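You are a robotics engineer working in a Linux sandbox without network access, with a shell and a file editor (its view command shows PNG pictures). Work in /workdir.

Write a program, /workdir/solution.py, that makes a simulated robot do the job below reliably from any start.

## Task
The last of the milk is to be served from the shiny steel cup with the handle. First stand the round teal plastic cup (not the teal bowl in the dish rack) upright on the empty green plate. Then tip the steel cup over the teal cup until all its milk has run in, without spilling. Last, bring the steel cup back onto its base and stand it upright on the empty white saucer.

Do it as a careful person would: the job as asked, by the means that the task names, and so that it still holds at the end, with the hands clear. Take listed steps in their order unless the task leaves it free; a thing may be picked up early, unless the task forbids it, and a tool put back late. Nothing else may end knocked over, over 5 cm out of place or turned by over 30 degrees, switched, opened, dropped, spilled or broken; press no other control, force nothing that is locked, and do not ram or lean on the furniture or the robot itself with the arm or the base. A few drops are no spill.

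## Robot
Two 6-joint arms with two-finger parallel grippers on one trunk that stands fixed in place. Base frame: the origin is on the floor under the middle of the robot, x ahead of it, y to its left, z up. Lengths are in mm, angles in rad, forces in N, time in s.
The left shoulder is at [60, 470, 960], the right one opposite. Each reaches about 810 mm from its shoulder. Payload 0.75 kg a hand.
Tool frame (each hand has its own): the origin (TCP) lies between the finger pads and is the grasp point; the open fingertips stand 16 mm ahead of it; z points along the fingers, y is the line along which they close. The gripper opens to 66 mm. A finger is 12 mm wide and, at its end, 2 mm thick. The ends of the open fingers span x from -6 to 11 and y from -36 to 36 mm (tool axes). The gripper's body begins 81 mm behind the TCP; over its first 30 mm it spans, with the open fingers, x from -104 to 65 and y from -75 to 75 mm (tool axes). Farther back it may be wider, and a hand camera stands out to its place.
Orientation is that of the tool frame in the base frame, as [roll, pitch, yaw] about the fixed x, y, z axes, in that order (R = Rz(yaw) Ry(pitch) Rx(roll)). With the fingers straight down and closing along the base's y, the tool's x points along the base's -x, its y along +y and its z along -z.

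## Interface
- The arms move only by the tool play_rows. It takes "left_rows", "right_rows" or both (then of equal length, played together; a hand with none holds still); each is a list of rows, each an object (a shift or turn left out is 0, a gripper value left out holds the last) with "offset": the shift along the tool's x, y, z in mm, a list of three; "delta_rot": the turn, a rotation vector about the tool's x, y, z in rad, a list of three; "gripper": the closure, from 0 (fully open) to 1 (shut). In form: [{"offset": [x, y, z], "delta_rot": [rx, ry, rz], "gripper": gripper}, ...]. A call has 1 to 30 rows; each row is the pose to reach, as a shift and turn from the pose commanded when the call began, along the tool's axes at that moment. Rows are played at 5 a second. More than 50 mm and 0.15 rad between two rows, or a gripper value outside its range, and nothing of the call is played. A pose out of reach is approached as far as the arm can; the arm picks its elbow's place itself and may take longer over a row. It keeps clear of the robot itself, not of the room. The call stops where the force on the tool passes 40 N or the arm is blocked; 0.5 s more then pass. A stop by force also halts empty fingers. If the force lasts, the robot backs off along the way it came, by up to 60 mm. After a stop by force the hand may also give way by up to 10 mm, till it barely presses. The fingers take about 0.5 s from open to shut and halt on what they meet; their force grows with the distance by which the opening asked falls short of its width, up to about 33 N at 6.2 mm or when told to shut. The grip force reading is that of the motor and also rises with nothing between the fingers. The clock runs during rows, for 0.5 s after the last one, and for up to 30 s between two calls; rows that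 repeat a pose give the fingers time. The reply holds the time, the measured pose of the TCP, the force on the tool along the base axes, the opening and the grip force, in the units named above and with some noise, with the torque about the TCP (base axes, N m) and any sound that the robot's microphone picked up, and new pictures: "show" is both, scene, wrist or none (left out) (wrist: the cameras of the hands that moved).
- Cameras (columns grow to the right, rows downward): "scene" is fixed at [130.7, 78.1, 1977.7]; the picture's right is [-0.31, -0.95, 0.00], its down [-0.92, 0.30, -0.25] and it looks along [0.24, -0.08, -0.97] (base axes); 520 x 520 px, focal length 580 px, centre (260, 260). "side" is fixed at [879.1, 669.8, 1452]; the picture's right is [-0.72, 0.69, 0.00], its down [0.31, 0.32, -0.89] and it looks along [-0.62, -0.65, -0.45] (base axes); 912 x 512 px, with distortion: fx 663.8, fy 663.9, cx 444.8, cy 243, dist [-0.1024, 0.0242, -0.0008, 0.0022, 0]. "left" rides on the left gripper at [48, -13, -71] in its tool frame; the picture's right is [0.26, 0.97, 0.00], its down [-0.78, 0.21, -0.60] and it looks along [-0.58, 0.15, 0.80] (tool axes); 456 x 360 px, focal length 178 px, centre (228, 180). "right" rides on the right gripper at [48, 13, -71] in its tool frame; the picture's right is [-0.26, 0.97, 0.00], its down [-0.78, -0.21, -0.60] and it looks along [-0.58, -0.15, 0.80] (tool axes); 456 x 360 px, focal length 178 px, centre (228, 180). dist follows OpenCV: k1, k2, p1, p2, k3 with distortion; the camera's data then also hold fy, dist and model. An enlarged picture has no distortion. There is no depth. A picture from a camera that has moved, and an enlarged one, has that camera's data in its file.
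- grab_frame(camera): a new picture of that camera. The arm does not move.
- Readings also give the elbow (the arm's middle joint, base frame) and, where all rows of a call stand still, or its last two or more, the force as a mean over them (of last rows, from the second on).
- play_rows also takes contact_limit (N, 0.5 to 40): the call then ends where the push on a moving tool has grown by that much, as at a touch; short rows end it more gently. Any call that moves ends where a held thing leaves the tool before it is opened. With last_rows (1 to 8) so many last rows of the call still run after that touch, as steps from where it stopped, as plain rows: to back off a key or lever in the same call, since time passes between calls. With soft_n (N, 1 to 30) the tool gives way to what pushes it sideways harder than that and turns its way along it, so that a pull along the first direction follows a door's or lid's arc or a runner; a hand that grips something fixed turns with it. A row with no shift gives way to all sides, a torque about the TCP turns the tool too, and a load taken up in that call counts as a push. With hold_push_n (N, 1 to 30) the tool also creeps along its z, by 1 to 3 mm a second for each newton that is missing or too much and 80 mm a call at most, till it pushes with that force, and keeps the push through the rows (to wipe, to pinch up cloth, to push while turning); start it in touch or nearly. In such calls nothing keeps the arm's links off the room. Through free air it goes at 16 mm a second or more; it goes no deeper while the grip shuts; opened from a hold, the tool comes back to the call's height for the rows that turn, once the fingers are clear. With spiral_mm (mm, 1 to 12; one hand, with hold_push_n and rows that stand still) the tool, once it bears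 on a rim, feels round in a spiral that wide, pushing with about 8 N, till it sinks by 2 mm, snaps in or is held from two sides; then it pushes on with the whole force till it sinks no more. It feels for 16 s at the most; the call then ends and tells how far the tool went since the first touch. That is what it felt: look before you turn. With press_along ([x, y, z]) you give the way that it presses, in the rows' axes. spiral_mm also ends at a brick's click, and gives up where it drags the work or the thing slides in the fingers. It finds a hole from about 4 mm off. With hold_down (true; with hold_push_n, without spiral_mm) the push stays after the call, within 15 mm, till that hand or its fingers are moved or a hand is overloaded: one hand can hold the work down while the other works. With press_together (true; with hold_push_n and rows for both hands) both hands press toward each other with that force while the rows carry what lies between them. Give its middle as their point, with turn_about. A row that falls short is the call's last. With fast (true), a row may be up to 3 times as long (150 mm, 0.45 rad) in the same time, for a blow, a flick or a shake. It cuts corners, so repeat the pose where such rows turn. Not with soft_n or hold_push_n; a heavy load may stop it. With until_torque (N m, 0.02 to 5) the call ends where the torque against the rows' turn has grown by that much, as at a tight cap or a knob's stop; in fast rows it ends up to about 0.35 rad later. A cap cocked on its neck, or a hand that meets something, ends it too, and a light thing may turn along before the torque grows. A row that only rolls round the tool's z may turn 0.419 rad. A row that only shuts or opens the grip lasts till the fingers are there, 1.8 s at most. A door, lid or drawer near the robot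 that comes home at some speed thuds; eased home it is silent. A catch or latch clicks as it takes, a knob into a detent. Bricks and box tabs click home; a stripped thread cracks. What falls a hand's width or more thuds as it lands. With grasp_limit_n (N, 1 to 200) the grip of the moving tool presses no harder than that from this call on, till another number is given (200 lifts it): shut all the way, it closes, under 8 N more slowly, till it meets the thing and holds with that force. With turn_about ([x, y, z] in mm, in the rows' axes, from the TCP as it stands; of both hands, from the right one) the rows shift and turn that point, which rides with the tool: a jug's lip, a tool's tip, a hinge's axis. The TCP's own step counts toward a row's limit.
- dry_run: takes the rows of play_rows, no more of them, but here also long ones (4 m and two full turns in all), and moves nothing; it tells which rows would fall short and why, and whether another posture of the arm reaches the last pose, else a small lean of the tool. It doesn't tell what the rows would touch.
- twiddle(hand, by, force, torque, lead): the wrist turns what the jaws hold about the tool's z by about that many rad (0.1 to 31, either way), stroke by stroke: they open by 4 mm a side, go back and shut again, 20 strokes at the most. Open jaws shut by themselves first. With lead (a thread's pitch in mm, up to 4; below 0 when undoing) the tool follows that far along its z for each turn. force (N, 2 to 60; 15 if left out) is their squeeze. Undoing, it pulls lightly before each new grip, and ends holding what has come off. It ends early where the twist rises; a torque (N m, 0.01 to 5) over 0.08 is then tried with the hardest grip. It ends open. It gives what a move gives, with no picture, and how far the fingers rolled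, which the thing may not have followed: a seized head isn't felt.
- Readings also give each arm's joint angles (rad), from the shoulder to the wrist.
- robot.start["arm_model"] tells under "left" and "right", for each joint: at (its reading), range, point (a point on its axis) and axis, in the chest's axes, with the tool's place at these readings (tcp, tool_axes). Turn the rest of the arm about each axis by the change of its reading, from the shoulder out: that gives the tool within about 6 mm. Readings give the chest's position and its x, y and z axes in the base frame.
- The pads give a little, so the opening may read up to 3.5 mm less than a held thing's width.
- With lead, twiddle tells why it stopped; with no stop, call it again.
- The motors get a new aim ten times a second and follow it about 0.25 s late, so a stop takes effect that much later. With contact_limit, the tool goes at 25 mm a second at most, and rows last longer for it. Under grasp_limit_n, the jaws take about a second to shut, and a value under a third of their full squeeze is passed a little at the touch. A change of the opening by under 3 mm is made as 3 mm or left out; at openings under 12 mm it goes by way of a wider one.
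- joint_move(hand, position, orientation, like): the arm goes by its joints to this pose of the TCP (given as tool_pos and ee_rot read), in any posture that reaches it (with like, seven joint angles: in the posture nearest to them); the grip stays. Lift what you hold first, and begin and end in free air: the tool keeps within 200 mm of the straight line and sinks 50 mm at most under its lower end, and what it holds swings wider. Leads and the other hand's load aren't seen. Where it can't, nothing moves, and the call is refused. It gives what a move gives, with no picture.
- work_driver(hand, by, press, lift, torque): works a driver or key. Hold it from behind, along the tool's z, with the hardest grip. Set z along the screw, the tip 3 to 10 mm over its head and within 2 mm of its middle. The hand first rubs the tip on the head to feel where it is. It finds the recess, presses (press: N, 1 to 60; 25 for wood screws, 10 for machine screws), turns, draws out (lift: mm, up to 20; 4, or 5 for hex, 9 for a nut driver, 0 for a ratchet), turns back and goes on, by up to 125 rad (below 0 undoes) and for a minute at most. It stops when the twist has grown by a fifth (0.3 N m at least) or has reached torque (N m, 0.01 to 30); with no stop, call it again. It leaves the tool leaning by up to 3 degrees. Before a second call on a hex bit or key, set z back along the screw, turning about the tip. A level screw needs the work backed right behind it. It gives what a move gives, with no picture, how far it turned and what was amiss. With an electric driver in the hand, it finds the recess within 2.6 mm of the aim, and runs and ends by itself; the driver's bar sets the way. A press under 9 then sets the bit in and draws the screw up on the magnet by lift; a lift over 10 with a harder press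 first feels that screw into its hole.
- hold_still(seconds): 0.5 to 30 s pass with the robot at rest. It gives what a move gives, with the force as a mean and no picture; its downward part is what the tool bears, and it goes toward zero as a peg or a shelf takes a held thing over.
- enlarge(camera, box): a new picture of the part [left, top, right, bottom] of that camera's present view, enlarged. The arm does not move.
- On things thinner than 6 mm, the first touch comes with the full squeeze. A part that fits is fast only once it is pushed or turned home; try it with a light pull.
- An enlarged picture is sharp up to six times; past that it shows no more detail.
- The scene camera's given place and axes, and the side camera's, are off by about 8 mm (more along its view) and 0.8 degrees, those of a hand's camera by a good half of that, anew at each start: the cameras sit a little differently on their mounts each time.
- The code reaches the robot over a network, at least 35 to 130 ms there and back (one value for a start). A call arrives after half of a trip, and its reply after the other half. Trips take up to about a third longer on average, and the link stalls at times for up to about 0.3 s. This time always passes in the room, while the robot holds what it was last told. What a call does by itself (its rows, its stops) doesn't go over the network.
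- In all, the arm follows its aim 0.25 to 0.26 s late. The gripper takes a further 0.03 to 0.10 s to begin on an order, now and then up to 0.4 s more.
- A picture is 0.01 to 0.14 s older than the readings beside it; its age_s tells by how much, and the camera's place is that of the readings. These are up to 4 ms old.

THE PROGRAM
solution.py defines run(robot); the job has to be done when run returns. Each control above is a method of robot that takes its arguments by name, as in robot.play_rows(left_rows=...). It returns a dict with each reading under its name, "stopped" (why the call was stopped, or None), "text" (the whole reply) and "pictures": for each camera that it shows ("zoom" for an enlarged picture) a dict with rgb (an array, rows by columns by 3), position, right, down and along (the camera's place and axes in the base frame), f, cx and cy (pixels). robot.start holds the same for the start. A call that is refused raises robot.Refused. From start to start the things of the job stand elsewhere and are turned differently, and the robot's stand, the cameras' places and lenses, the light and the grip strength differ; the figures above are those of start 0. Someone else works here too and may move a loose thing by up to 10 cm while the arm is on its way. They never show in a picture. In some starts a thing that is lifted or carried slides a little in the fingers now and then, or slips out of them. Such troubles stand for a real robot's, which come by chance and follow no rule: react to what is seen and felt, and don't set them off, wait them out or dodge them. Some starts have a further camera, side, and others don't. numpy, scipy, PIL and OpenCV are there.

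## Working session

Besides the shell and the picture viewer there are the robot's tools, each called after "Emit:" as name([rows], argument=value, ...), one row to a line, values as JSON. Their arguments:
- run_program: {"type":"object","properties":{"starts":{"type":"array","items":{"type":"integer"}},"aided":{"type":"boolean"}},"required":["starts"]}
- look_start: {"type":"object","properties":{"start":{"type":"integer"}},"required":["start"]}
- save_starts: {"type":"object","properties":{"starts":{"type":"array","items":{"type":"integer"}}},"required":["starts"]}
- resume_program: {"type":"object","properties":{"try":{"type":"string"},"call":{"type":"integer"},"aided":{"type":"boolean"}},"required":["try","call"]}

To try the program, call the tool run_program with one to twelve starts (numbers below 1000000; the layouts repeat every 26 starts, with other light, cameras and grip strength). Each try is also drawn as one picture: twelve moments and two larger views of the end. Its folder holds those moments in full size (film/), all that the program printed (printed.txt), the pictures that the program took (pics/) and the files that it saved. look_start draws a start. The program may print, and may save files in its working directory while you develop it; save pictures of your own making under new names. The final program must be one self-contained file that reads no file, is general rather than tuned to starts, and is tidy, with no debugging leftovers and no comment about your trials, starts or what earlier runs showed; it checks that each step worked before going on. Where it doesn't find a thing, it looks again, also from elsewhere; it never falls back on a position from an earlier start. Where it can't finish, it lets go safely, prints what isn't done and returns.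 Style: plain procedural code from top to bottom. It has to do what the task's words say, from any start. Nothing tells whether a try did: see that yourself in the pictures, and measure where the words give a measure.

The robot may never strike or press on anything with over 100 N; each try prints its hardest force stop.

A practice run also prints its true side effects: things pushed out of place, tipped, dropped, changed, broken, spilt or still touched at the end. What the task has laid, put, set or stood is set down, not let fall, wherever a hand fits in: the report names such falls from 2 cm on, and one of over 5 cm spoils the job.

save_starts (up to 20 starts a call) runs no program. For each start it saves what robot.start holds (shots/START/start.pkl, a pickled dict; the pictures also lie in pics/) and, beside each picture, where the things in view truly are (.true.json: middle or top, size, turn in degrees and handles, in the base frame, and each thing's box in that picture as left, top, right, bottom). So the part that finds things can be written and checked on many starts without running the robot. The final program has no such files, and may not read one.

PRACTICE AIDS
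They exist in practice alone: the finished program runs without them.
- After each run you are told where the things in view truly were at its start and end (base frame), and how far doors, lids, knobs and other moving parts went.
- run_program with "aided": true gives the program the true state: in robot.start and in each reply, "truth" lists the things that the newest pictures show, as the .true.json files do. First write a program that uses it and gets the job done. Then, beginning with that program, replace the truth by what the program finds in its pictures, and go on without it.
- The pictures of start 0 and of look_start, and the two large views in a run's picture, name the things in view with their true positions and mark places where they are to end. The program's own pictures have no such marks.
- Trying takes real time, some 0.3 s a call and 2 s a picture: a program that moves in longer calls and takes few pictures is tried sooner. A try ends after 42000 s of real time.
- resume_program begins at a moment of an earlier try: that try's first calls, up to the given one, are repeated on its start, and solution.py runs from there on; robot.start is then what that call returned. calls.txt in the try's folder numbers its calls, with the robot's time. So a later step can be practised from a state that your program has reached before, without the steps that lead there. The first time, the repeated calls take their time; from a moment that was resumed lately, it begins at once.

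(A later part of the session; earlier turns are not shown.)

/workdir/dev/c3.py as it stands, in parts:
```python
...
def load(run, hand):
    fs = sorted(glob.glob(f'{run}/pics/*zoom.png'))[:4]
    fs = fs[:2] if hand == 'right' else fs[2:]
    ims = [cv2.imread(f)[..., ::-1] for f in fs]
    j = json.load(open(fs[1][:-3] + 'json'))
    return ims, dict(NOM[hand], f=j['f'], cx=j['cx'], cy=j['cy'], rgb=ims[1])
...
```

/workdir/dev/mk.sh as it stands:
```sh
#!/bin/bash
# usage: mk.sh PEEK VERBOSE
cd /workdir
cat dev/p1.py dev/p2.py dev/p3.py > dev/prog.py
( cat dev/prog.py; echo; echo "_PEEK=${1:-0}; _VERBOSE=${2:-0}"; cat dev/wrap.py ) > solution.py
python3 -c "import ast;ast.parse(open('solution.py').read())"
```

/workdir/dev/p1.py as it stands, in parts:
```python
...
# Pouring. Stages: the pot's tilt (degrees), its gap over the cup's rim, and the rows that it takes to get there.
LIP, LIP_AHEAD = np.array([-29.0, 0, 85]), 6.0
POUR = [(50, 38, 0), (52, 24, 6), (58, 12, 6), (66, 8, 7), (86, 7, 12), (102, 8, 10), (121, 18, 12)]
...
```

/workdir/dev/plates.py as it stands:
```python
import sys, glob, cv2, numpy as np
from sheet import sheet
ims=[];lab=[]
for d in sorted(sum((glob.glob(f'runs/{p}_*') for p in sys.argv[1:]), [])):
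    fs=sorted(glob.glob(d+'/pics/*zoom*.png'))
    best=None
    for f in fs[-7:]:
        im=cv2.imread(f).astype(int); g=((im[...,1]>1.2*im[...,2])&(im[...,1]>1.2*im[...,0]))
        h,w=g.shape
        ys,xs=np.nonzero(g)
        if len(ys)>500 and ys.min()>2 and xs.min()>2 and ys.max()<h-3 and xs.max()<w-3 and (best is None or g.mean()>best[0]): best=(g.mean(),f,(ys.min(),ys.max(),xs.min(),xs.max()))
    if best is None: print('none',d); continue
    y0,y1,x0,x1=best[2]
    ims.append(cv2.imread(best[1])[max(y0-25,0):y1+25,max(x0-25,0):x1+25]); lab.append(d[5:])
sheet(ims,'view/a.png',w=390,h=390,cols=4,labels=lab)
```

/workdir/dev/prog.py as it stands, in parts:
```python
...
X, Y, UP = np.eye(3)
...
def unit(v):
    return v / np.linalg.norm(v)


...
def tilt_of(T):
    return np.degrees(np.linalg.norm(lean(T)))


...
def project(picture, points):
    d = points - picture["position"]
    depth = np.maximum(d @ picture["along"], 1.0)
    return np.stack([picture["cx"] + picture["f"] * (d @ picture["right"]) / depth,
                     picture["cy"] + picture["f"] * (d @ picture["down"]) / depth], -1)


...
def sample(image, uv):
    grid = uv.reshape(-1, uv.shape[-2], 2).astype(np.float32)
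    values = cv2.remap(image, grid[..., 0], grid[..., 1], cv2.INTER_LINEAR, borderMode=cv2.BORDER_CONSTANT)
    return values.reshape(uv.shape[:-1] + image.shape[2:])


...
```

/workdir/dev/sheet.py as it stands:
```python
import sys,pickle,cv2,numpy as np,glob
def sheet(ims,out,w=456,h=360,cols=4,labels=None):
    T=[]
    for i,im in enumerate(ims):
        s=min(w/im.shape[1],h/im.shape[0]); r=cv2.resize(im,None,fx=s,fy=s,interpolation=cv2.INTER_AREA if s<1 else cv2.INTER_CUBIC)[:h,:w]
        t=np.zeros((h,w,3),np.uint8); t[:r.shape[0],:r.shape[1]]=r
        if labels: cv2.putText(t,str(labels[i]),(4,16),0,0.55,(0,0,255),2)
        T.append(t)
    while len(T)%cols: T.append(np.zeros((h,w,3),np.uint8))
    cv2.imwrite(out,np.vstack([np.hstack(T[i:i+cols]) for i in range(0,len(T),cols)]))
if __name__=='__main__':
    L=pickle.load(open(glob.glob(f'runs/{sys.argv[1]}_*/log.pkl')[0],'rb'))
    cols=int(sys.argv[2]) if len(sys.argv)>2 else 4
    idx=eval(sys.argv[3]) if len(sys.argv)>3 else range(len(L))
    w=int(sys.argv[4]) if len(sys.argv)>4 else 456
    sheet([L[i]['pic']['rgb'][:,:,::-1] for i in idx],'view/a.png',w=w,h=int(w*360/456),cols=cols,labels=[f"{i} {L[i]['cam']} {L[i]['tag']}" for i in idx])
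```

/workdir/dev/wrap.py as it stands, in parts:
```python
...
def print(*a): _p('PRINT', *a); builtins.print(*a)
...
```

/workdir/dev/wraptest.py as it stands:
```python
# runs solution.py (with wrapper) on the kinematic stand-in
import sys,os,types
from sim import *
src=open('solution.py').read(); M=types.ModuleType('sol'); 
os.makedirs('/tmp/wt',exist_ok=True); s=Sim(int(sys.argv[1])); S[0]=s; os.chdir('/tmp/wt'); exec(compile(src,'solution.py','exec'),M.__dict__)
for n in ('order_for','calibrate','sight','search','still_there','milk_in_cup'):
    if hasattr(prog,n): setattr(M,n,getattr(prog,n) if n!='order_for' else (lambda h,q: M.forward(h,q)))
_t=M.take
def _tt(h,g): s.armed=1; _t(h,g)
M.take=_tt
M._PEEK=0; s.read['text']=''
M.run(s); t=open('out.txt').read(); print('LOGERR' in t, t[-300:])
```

View /workdir/view/ends.png

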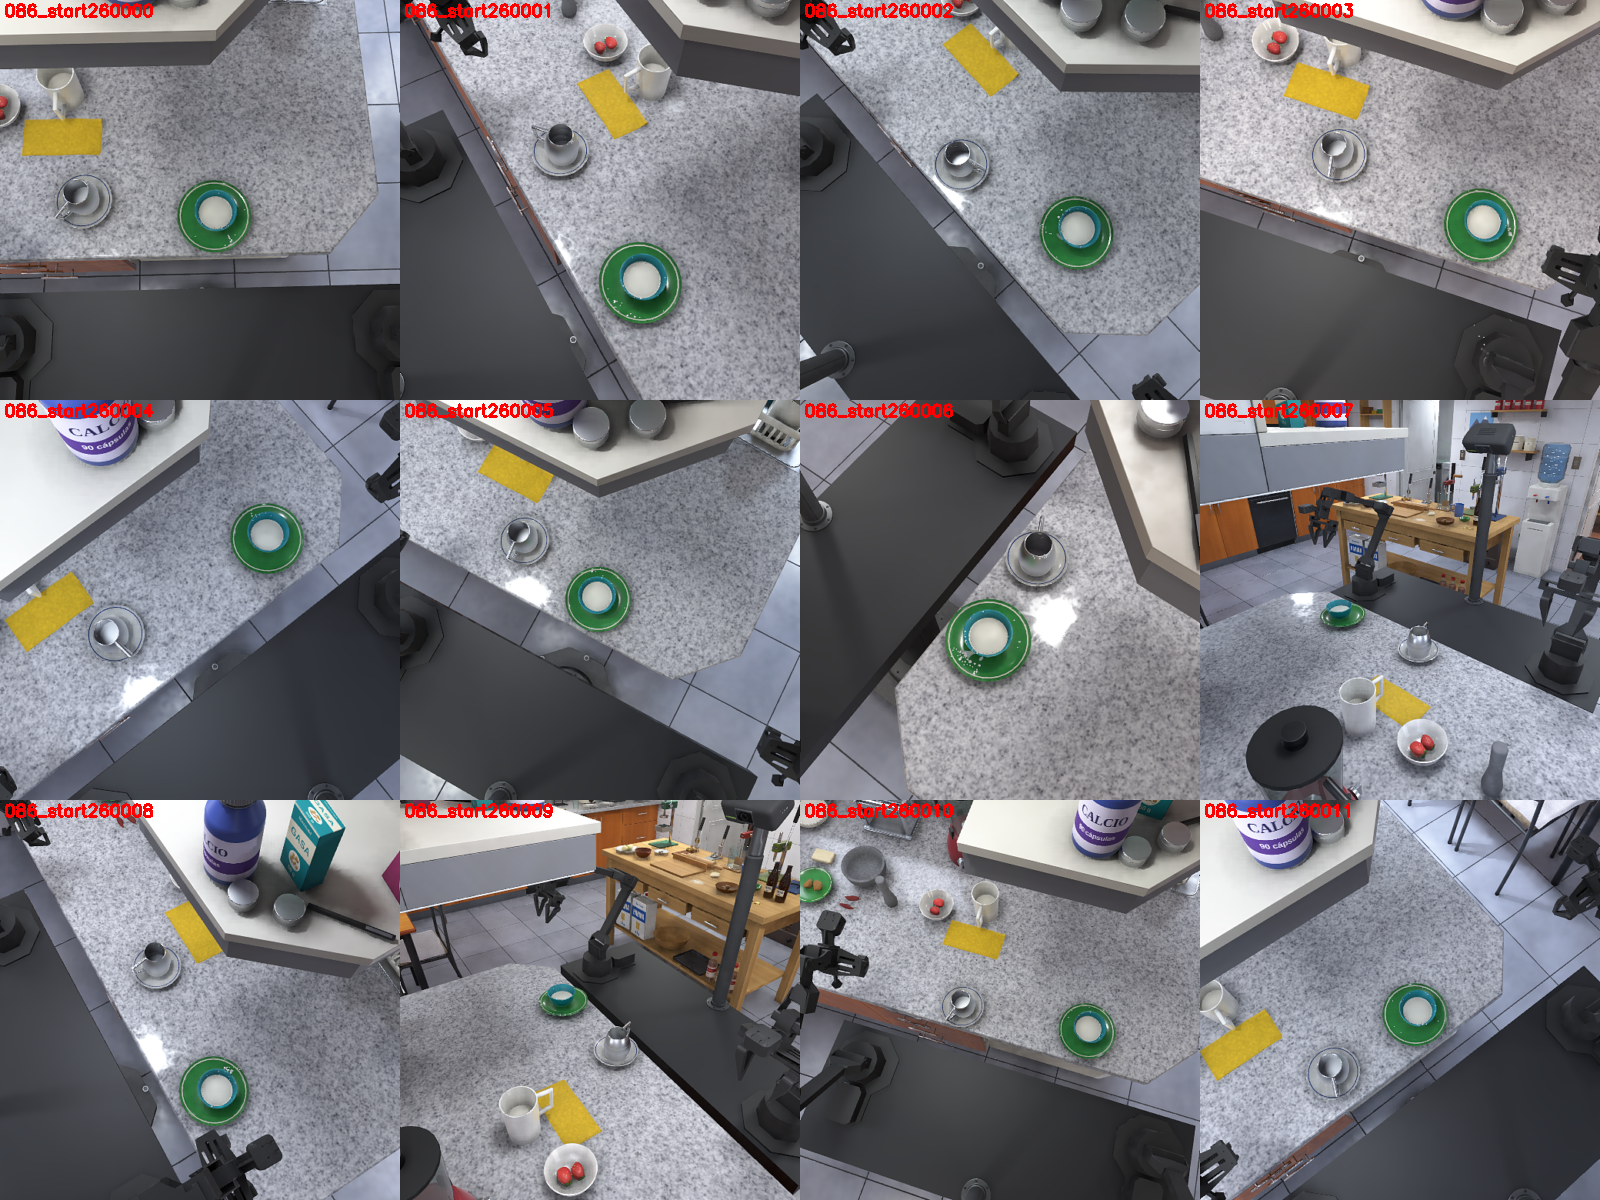

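View /workdir/view/a.png

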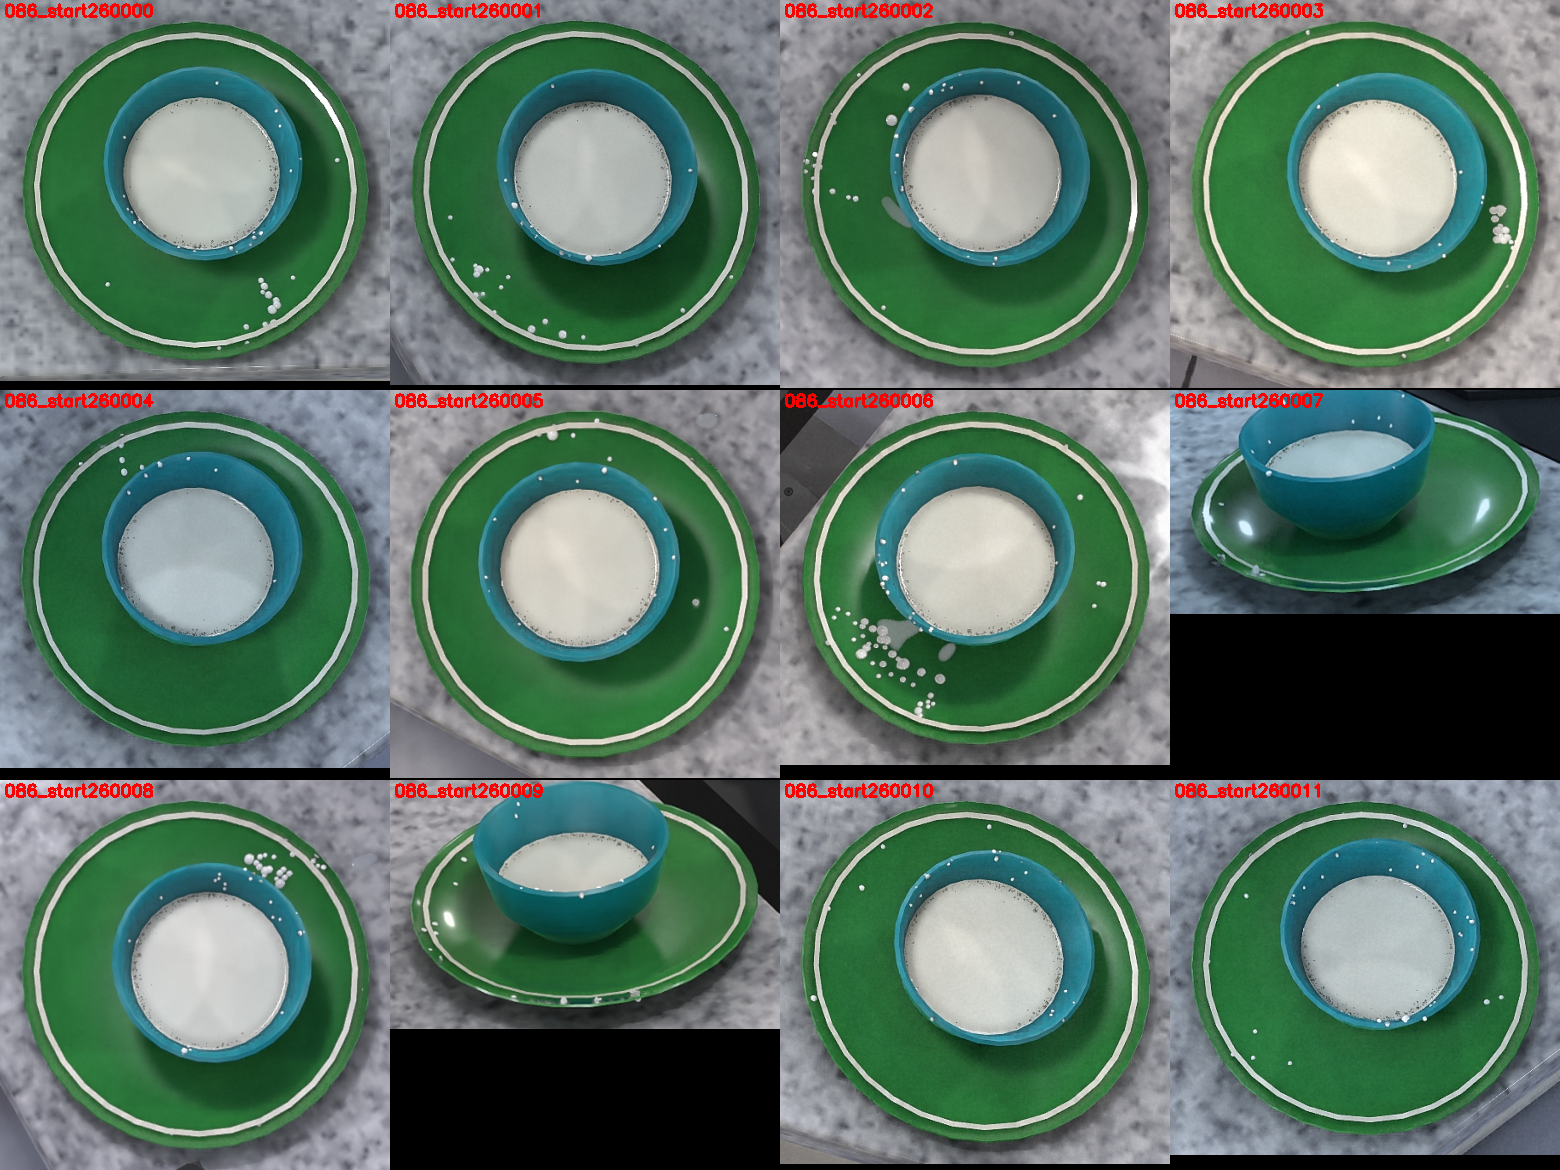

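```bash
cd /workdir && export OMP_NUM_THREADS=1 PYTHONPATH=$PYTHONPATH:dev && cat dev/pp.py; grep -n "hold_still" runs/086_start260006/calls.txt; ls runs/086_start260006/pics/*.png | xargs -n1 basename | tr '\n' ' '; python3 dev/plates.py 060; cp view/a.png view/p060.png; python3 dev/plates.py 061; cp view/a.png view/p061.png;  python3 -c "
import cv2,numpy as np
a=[cv2.imread('view/p060.png'),cv2.imread('view/p061.png')]
cv2.imwrite('view/b.png',cv2.resize(np.hstack(a),None,fx=.52,fy=.52,interpolation=cv2.INTER_AREA))"
```

```text
import sys, glob, cv2
from sheet import sheet
d=glob.glob(f'runs/*{sys.argv[1]}')[-1]; lo,hi=int(sys.argv[2]),int(sys.argv[3])
fs=[f for f in sorted(glob.glob(d+'/pics/*.png')) if lo<=int(f.split('/')[-1][:3])<=hi]
w=int(sys.argv[5]) if len(sys.argv)>5 else 300
sheet([cv2.imread(f) for f in fs],'view/a.png',w=w,h=int(w*0.82),cols=int(sys.argv[4]) if len(sys.argv)>4 else 5,labels=[f.split('/')[-1][:-4] for f in fs])
119:119 174.9 s hold_still
000_left.png 000_right.png 000_scene.png 000_side.png 002_zoom.png 004_zoom.png 007_zoom.png 009_zoom.png 010_scene.png 011_zoom.png 014_zoom.png 017_zoom.png 018_scene.png 019_zoom.png 020_scene.png 021_zoom.png 022_scene.png 023_zoom.png 026_zoom.png 028_zoom.png 032_zoom.png 051_zoom.png 052_zoom.png 055_zoom.png 056_zoom.png 069_zoom.png 073_zoom.png 074_zoom.png 075_zoom.png 076_zoom.png 079_zoom.png 082_zoom.png 085_zoom.png 087_zoom.png 090_zoom.png 114_zoom.png 115_zoom.png 118_zoom.png 119_zoom.png 123_zoom.png 124_zoom.png 128_zoom.png 129_zoom.png 132_zoom.png 133_zoom.png 135_zoom.png 136_zoom.png 139_zoom.png 140_zoom.png 154_zoom.png 155_zoom.png 158_zoom.png 159_zoom.png 178_zoom.png 183_zoom.png 184_zoom.png 185_zoom.png 186_zoom.png 187_zoom.png none runs/061_start52020
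```

View /workdir/view/b.png

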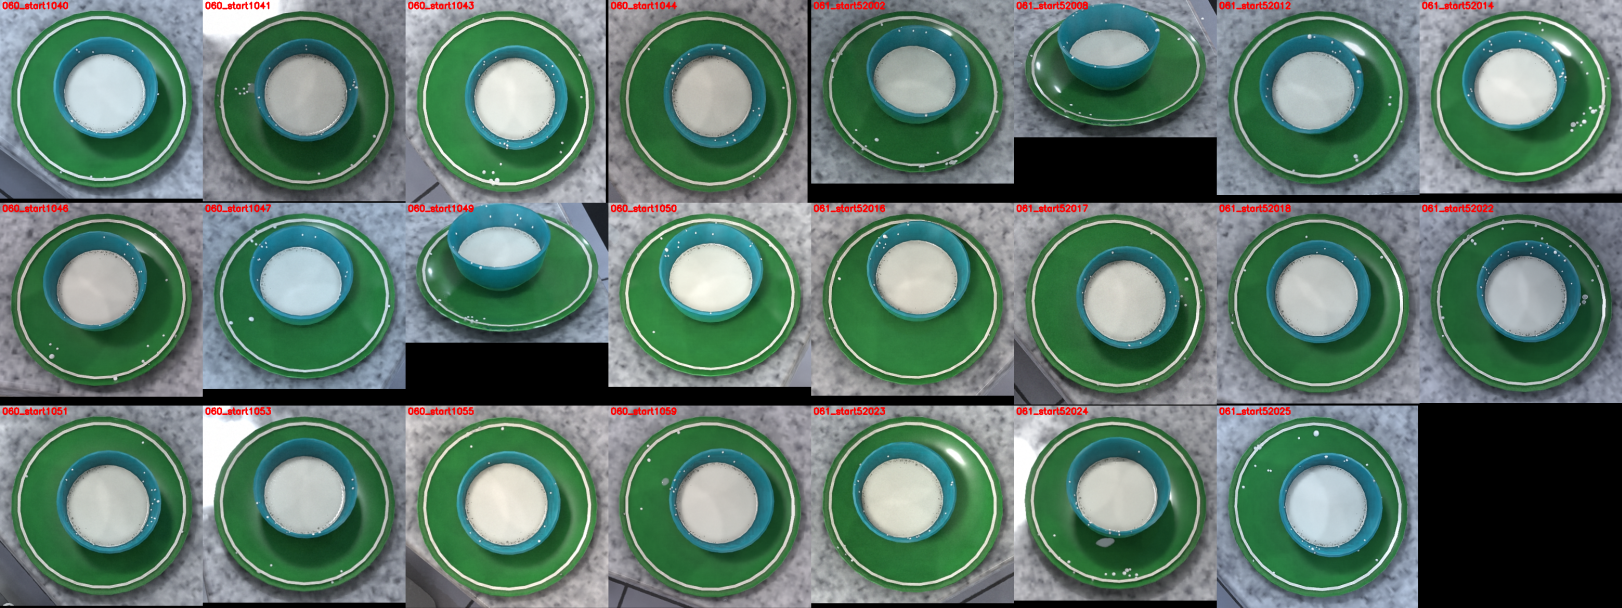

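```bash
cd /workdir && export OMP_NUM_THREADS=1 PYTHONPATH=$PYTHONPATH:dev && python3 dev/pp.py 086_start260006 123 140 5 320
```

```text
(no output)
```

View /workdir/view/a.png

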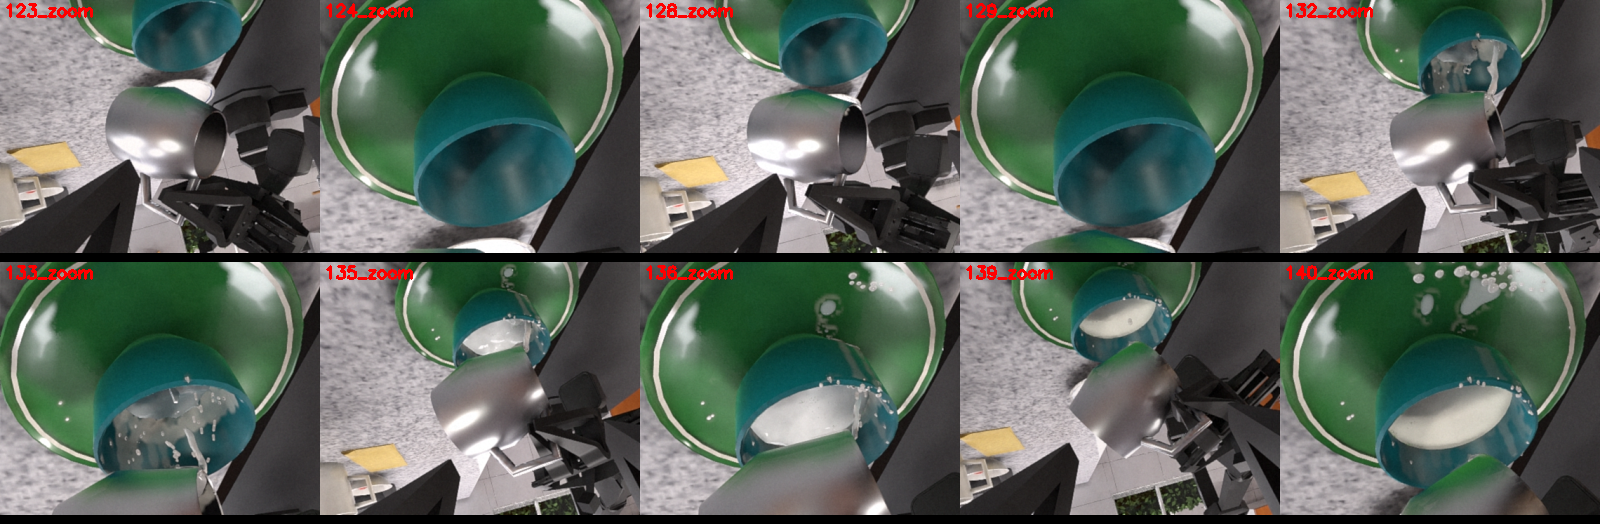

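```bash
cd /workdir && cat dev/drops.py; echo -----; cat dev/pours.py; echo ----; cat dev/plates.py; ls runs | sed 's/_start.*//' | uniq -c | tail -32 | tr '\n' ' '
```

```text
import sys,glob
from off import *
from sheet import sheet
ims=[];lab=[]
for d in sys.argv[1:]:
    L=load(d)
    idx=[i for i,e in enumerate(L) if e['kind']=='cup' and e['tag']=='still_there'][-2:]+[i for i,e in enumerate(L) if e['tag']=='inside']
    for i in ([idx[0]]*4+idx)[-4:]+[len(L)-1]:
        t=[t for t in L[i]['truth'] or [] if t['name']=='milk pot']
        ims.append(L[i]['pic']['rgb'][:,:,::-1]); lab.append(f"{d} {i} {t[0]['tilt'] if t else ''}")
sheet(ims,'view/a.png',w=360,h=330,cols=5,labels=lab)
-----
import sys,glob
from off import *
from sheet import sheet
ims=[];lab=[]
for d in sys.argv[1:]:
    d=glob.glob(f'runs/{d}')[0]
    L=load(d[5:])
    idx=[i for i,e in enumerate(L) if e['kind']=='cup' and e['tag']=='still_there'][-8:]
    last=[i for i,e in enumerate(L) if e['kind']=='plate' and e['cam']=='scene'][-1]
    for i in idx[2:6]+[last]:
        t=[t for t in L[i]['truth'] or [] if t['name']=='milk pot']
        ims.append(L[i]['pic']['rgb'][:,:,::-1]); lab.append(f"{d[5:]} {i} {t[0]['tilt'] if t else ''}")
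sheet(ims,'view/a.png',w=380,h=330,cols=5,labels=lab)
----
import sys, glob, cv2, numpy as np
from sheet import sheet
ims=[];lab=[]
for d in sorted(sum((glob.glob(f'runs/{p}_*') for p in sys.argv[1:]), [])):
    fs=sorted(glob.glob(d+'/pics/*zoom*.png'))
    best=None
    for f in fs[-7:]:
        im=cv2.imread(f).astype(int); g=((im[...,1]>1.2*im[...,2])&(im[...,1]>1.2*im[...,0]))
        h,w=g.shape
        ys,xs=np.nonzero(g)
        if len(ys)>500 and ys.min()>2 and xs.min()>2 and ys.max()<h-3 and xs.max()<w-3 and (best is None or g.mean()>best[0]): best=(g.mean(),f,(ys.min(),ys.max(),xs.min(),xs.max()))
    if best is None: print('none',d); continue
    y0,y1,x0,x1=best[2]
    ims.append(cv2.imread(best[1])[max(y0-25,0):y1+25,max(x0-25,0):x1+25]); lab.append(d[5:])
sheet(ims,'view/a.png',w=390,h=390,cols=4,labels=lab)
      1 055       1 056       1 057       1 058      12 059      12 060      12 061       1 062       1 063       1 064       4 065       1 066       1 067       1 068       1 069       1 070      12 071       1 072       1 073       1 074       1 075       1 076       8 077       1 078       8 079       8 080       8 081       6 082       6 083       8 084      10 085      12 086 
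```

```bash
cd /workdir && export OMP_NUM_THREADS=1 PYTHONPATH=$PYTHONPATH:dev && cat > dev/aim.py <<'EOF'
import sys,glob,pickle,cv2,numpy as np
from prog import *
np.set_printoptions(precision=0,suppress=True,linewidth=200)
def area(d):
    fs=sorted(glob.glob(d+'/pics/*zoom*.png')); best=None
    for f in fs[-7:]:
        im=cv2.imread(f).astype(int); g=((im[...,1]>1.2*im[...,2])&(im[...,1]>1.2*im[...,0])); h,w=g.shape; ys,xs=np.nonzero(g)
        if len(ys)>500 and ys.min()>2 and xs.min()>2 and ys.max()<h-3 and xs.max()<w-3 and (best is None or g.mean()>best[0]): best=(g.mean(),im,g)
    if best is None: return np.nan
    _,im,g=best
    g=cv2.morphologyEx(g.astype(np.uint8),cv2.MORPH_OPEN,np.ones((2,2)))
    n,lab,st,_=cv2.connectedComponentsWithStats(1-g,connectivity=4)
    hull=cv2.contourArea(cv2.convexHull(np.argwhere(g)[:,::-1].astype(np.int32))); k=np.pi*90**2/hull
    return sum(s[4]*k for s in st[1:] if s[4]*k<330 and max(s[2],s[3])**2*k<30**2)
def aims(d):
    L=pickle.load(open(d+'/log.pkl','rb')); out={}
    for e in L:
        if e.get('tag')=='guide' and e['kind']=='pot' and e['truth']:
            t={x['name']:x for x in e['truth']}
            if 'milk pot' not in t or 'plastic cup' not in t: continue
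            tilt=t['milk pot']['tilt']
            if tilt<61: continue
            ahead=unit(np.cross(UP,e['T'][:3,1])); side=np.cross(UP,ahead); a=np.radians(tilt)
            lip=np.array(t['milk pot']['centre'])+ahead*(47*np.cos(a)+42.5*np.sin(a))+UP*(-47*np.sin(a)+42.5*np.cos(a))
            r=lip-t['plastic cup']['centre']; cam=np.array(e['pic']['position'])-lip; s=np.sign(cam@side)
            key=min((66,86,102,121),key=lambda k:abs(k-tilt)); out[key]=(r@ahead,s*r@side,r[2]-25.5,tilt,np.degrees(np.arctan2(cam@ahead,abs(cam@side))))
    return out
if __name__=='__main__':
  for p in sys.argv[1:]:
    rows=[]
    for d in sorted(glob.glob(f'runs/{p}_*')):
        try: o=aims(d)
        except FileNotFoundError: o={}
        A=area(d); rows.append((A,o))
        print(d[5:],f'{A:5.0f}',' | '.join(f"{o[k][0]:4.0f}{o[k][1]:4.0f}{o[k][2]:4.0f}" for k in (66,86,102,121) if k in o), f"cam {o[86][4]:.0f}" if 86 in o else '')
    print(p,'median area',np.nanmedian([r[0] for r in rows]).round(),'mean',np.nanmean([r[0] for r in rows]).round(),[np.mean([r[1][k][:3] for r in rows if k in r[1]],0) for k in (66,86,102,121) if any(k in r[1] for r in rows)])
EOF
python3 dev/aim.py 059 077 083 084 085; python3 dev/aim.py 060 061 071 086 | grep median;  python3 dev/aim.py 086 | cut -c1-30 | tr '\n' ' '
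```

```text
059_start142    63  
059_start152   188  
059_start155   136  
059_start158    19  
059_start161    31  
059_start164    71  
059_start170   244  
059_start172   227  
059_start173    63  
059_start174   101  
059_start177    31  
059_start179    18  
059 median area 67.0 mean 99.0 []
077_start1043    30    7   7  49 |    9   7  22 |    8   7  13 |    8  -2  16 cam 1
077_start128    14    8   4  49 |   11   5  23 |    8   5  13 |    8   2  14 cam 36
077_start155    87   10   1  48 |   19   6  25 |   13   1  15 |   10   1  21 cam 69
077_start2    30   11  -5  56 |   13  -4  20 |   13   5  14 |    7   1  16 cam 65
077_start52020    97   18  -1  53 |   12   0  27 |   11   0  12 |   13  -1  23 cam 84
077_start62    15    6   1  52 |    8   2  24 |    6   0  14 |    4  -1  18 cam -1
077_start66    47    9  -1  57 |   13   4  27 |   12   3  15 |    9   3  20 cam 33
077_start7203     6    7   3  47 |   13   4  22 |   10   6  11 |   10   4  17 cam 43
077 median area 30.0 mean 41.0 [array([10.,  1., 51.]), array([12.,  3., 24.]), array([10.,  3., 13.]), array([ 9.,  1., 18.])]
083_start160   149    3   2  51 |    9   6  26 |    2   5  12 |    2   3  19 cam -53
083_start170   106   13   7  52 |    9   3  32 |   10   4  23 |   10   3  33 cam 51
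083_start171    56    7   1  50 |    7   3  31 |    7   2  11 |    6  -0  16 cam -10
083_start173    15    5  13  51 |    3   0  18 |    1   7  12 |    6  13  21 cam -19
083_start174    40    9   6  52 |    6   4  30 |    5   0  25 |    6   1  35 cam -11
083_start179    46    5   3  53 |    3   4  29 |   13  19  17 |    3   6  17 cam -8
083 median area 51.0 mean 68.0 [array([ 7.,  5., 51.]), array([ 6.,  3., 27.]), array([ 6.,  6., 17.]), array([ 5.,  4., 24.])]
084_start160    25    3   6  57 |    1   2  22 |    1   2  10 |    4   2  20 cam -49
084_start162    96    3   6  55 |    8   7  23 |    7  14  12 |    4  11  20 cam -0
084_start165     8    3   5  48 |    1   5  22 |   -6   6  12 |    3   3  18 cam -25
084_start166    11    5   1  47 |    3  -1  24 |    2   3  11 |    5   1  20 cam -23
084_start170   109    7   8  57 |    9   5  23 |    8   2  15 |    7   3  33 cam 11
084_start171    67    7  -1  52 |    9  -2  32 |    7  -4  12 |    5  -5  19 cam -9
084_start173    16    3   1  46 |    4   2  20 |    2  -1   9 |    4   4  20 cam -19
084_start174    18    5   4  51 |    4   3  20 |    5   3  16 |    1   1  29 cam -10
084 median area 21.0 mean 44.0 [array([ 5.,  4., 51.]), array([ 5.,  3., 23.]), array([ 3.,  3., 12.]), array([ 4.,  3., 22.])]
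085_start157    10   10   5  52 |    8   4  33 |    9   4  16 |    7   2  22 cam 24
085_start158    62    8   3  58 |   13   3  25 |   14   6  12 |    6   0  18 cam 56
085_start160    57    6   3  45 |   -0   4  22 |    7   2  11 |    5   3  18 cam -42
085_start162    86    9   8  58 |   10   5  25 |   13   8  16 |   11   3  18 cam 21
085_start163    26   -4   7  49 |    5   4  21 |    5   4   8 |    6   2  18 cam -53
085_start165     0    5   6  52 |   -3  -1  19 |    2   1   7 |    2   0  26 cam -48
085_start170    21    7   3  58 |    8   3  21 |    7   1   8 |    5  -0  15 cam 11
085_start171    15   10  -6  58 |   14   3  32 |    8  -6  16 |    3   1  23 cam -14
085_start173    29    4  12  53 |    1   3  23 |    3   2   8 |    3   1  17 cam -33
085_start174   212    6   2  47 |    5   0  20 |    6   1  21 |    3  -3  31 cam -7
085 median area 28.0 mean 52.0 [array([ 6.,  4., 53.]), array([ 6.,  3., 24.]), array([ 7.,  2., 12.]), array([ 5.,  1., 20.])]
060 median area 18.0 mean 22.0 []
061 median area 68.0 mean 85.0 []
071 median area 50.0 mean 60.0 []
086 median area 46.0 mean 68.0 []
086_start260000    99   086_start260001    83   086_start260002    71   086_start260003    61   086_start260004    22   086_start260005    25   086_start260006   212   086_start260007    26   086_start260008     6   086_start260009   163   086_start260010    16   086_start260011    30   086 median area 46.0 mean 68.0 
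```

```bash
cd /workdir && export OMP_NUM_THREADS=1 PYTHONPATH=$PYTHONPATH:dev && cat > dev/aim2.py <<'EOF'
import sys,glob,pickle,cv2,numpy as np
from prog import *
from aim import aims
from sheet import sheet
ims=[];lab=[]
for p in sys.argv[1:]:
  for d in sorted(glob.glob(f'runs/{p}_*')):
    L=pickle.load(open(d+'/log.pkl','rb'))
    G=[e for e in L if e.get('tag')=='guide' and e['kind']=='pot' and 75<tilt_of(e['T'])<112]
    if not G: continue
    e=G[-1]; ahead=unit(np.cross(UP,e['T'][:3,1])); side=np.cross(UP,ahead); side*=np.sign((np.array(e['pic']['position'])-e['T'][:3,3])@side)
    P=[e for e in L if e['kind']=='plate' and e['cam']=='scene'][-1]; pic=P['pic']; im=cv2.imdecode(pic['rgb'],1)
    g=np.arange(-105,105,0.8); pts=P['T'][:3,3]+16*UP+g[None,:,None]*side-g[:,None,None]*ahead
    ims.append(sample(im,project(pic,pts))[:,:,::-1].copy()); o=aims(d)
    lab.append(d[5:8]+' '+d.split('start')[1]+' '+' '.join(f"{o[k][0]:.0f},{o[k][1]:.0f},{o[k][2]:.0f}" for k in (102,) if k in o))
sheet(ims,'view/a.png',w=220,h=220,cols=8,labels=lab)
EOF
python3 dev/aim2.py 077 083 084 085
```

```text
(no output)
```

View /workdir/view/a.png

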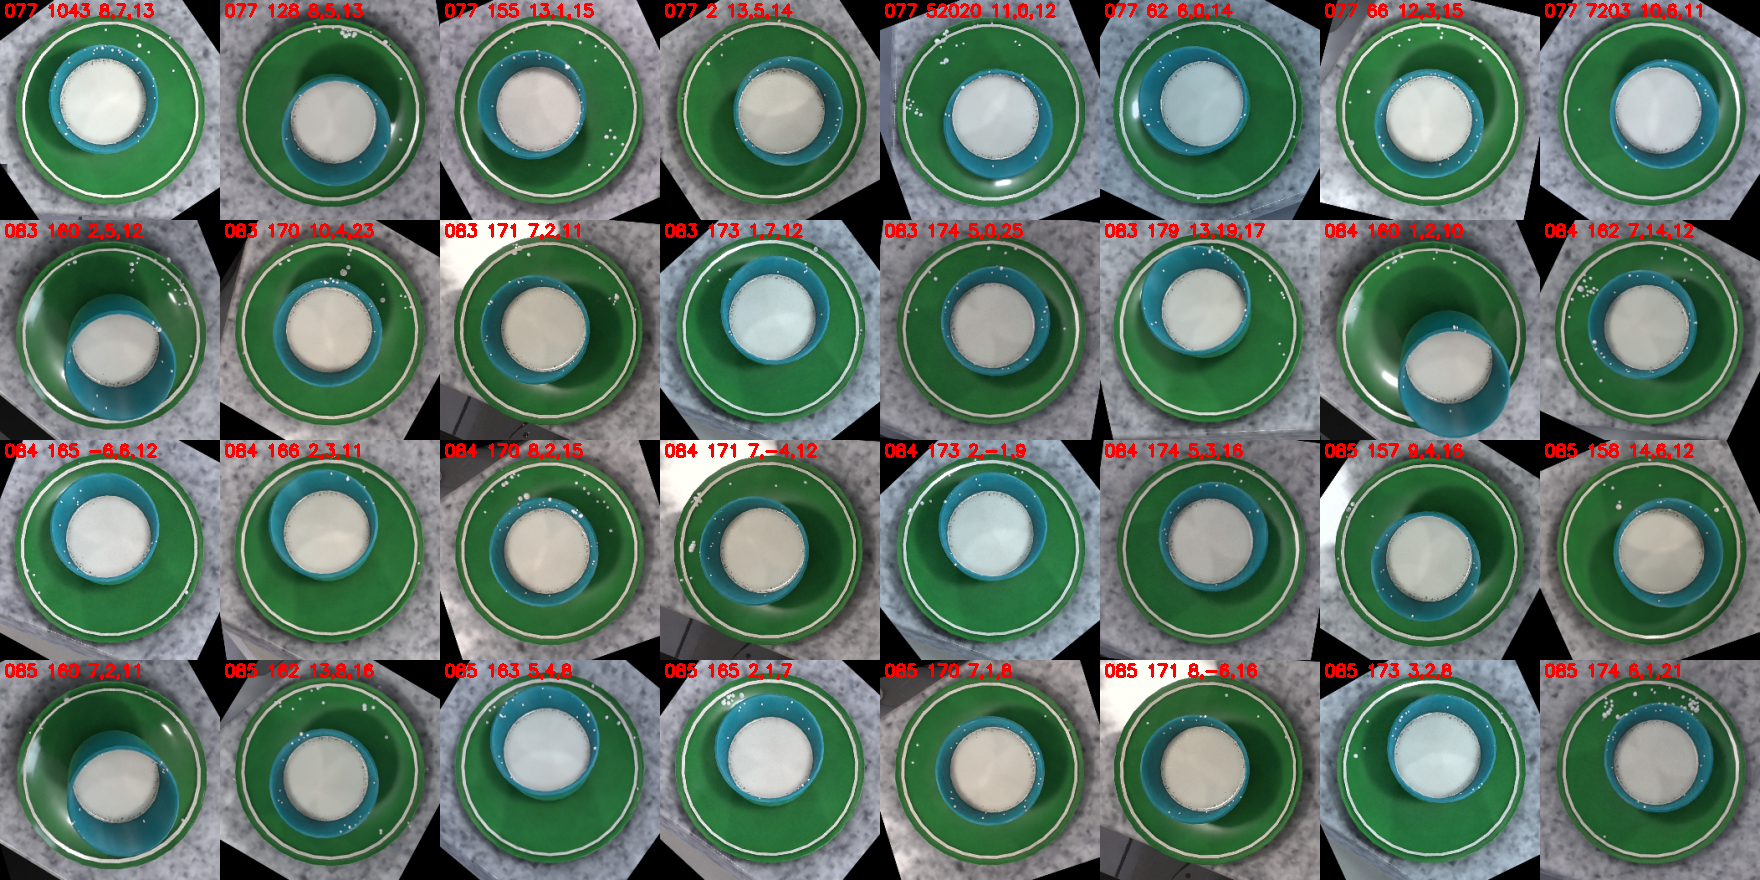

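```bash
cd /workdir && export OMP_NUM_THREADS=1 PYTHONPATH=$PYTHONPATH:dev && sed -i 's/^LIP, LIP_AHEAD = np.array(\[-29.0, 0, 85\]), 6.0/LIP, LIP_AHEAD = np.array([-29.0, 0, 85]), -3.0/' dev/p1.py && grep -n "^LIP" dev/p1.py && bash dev/mk.sh 0 0 && python3 dev/wraptest.py 3 | tail -2
```

```text
76:LIP, LIP_AHEAD = np.array([-29.0, 0, 85]), -3.0
[   0.0 c110] end; pictures 0
```

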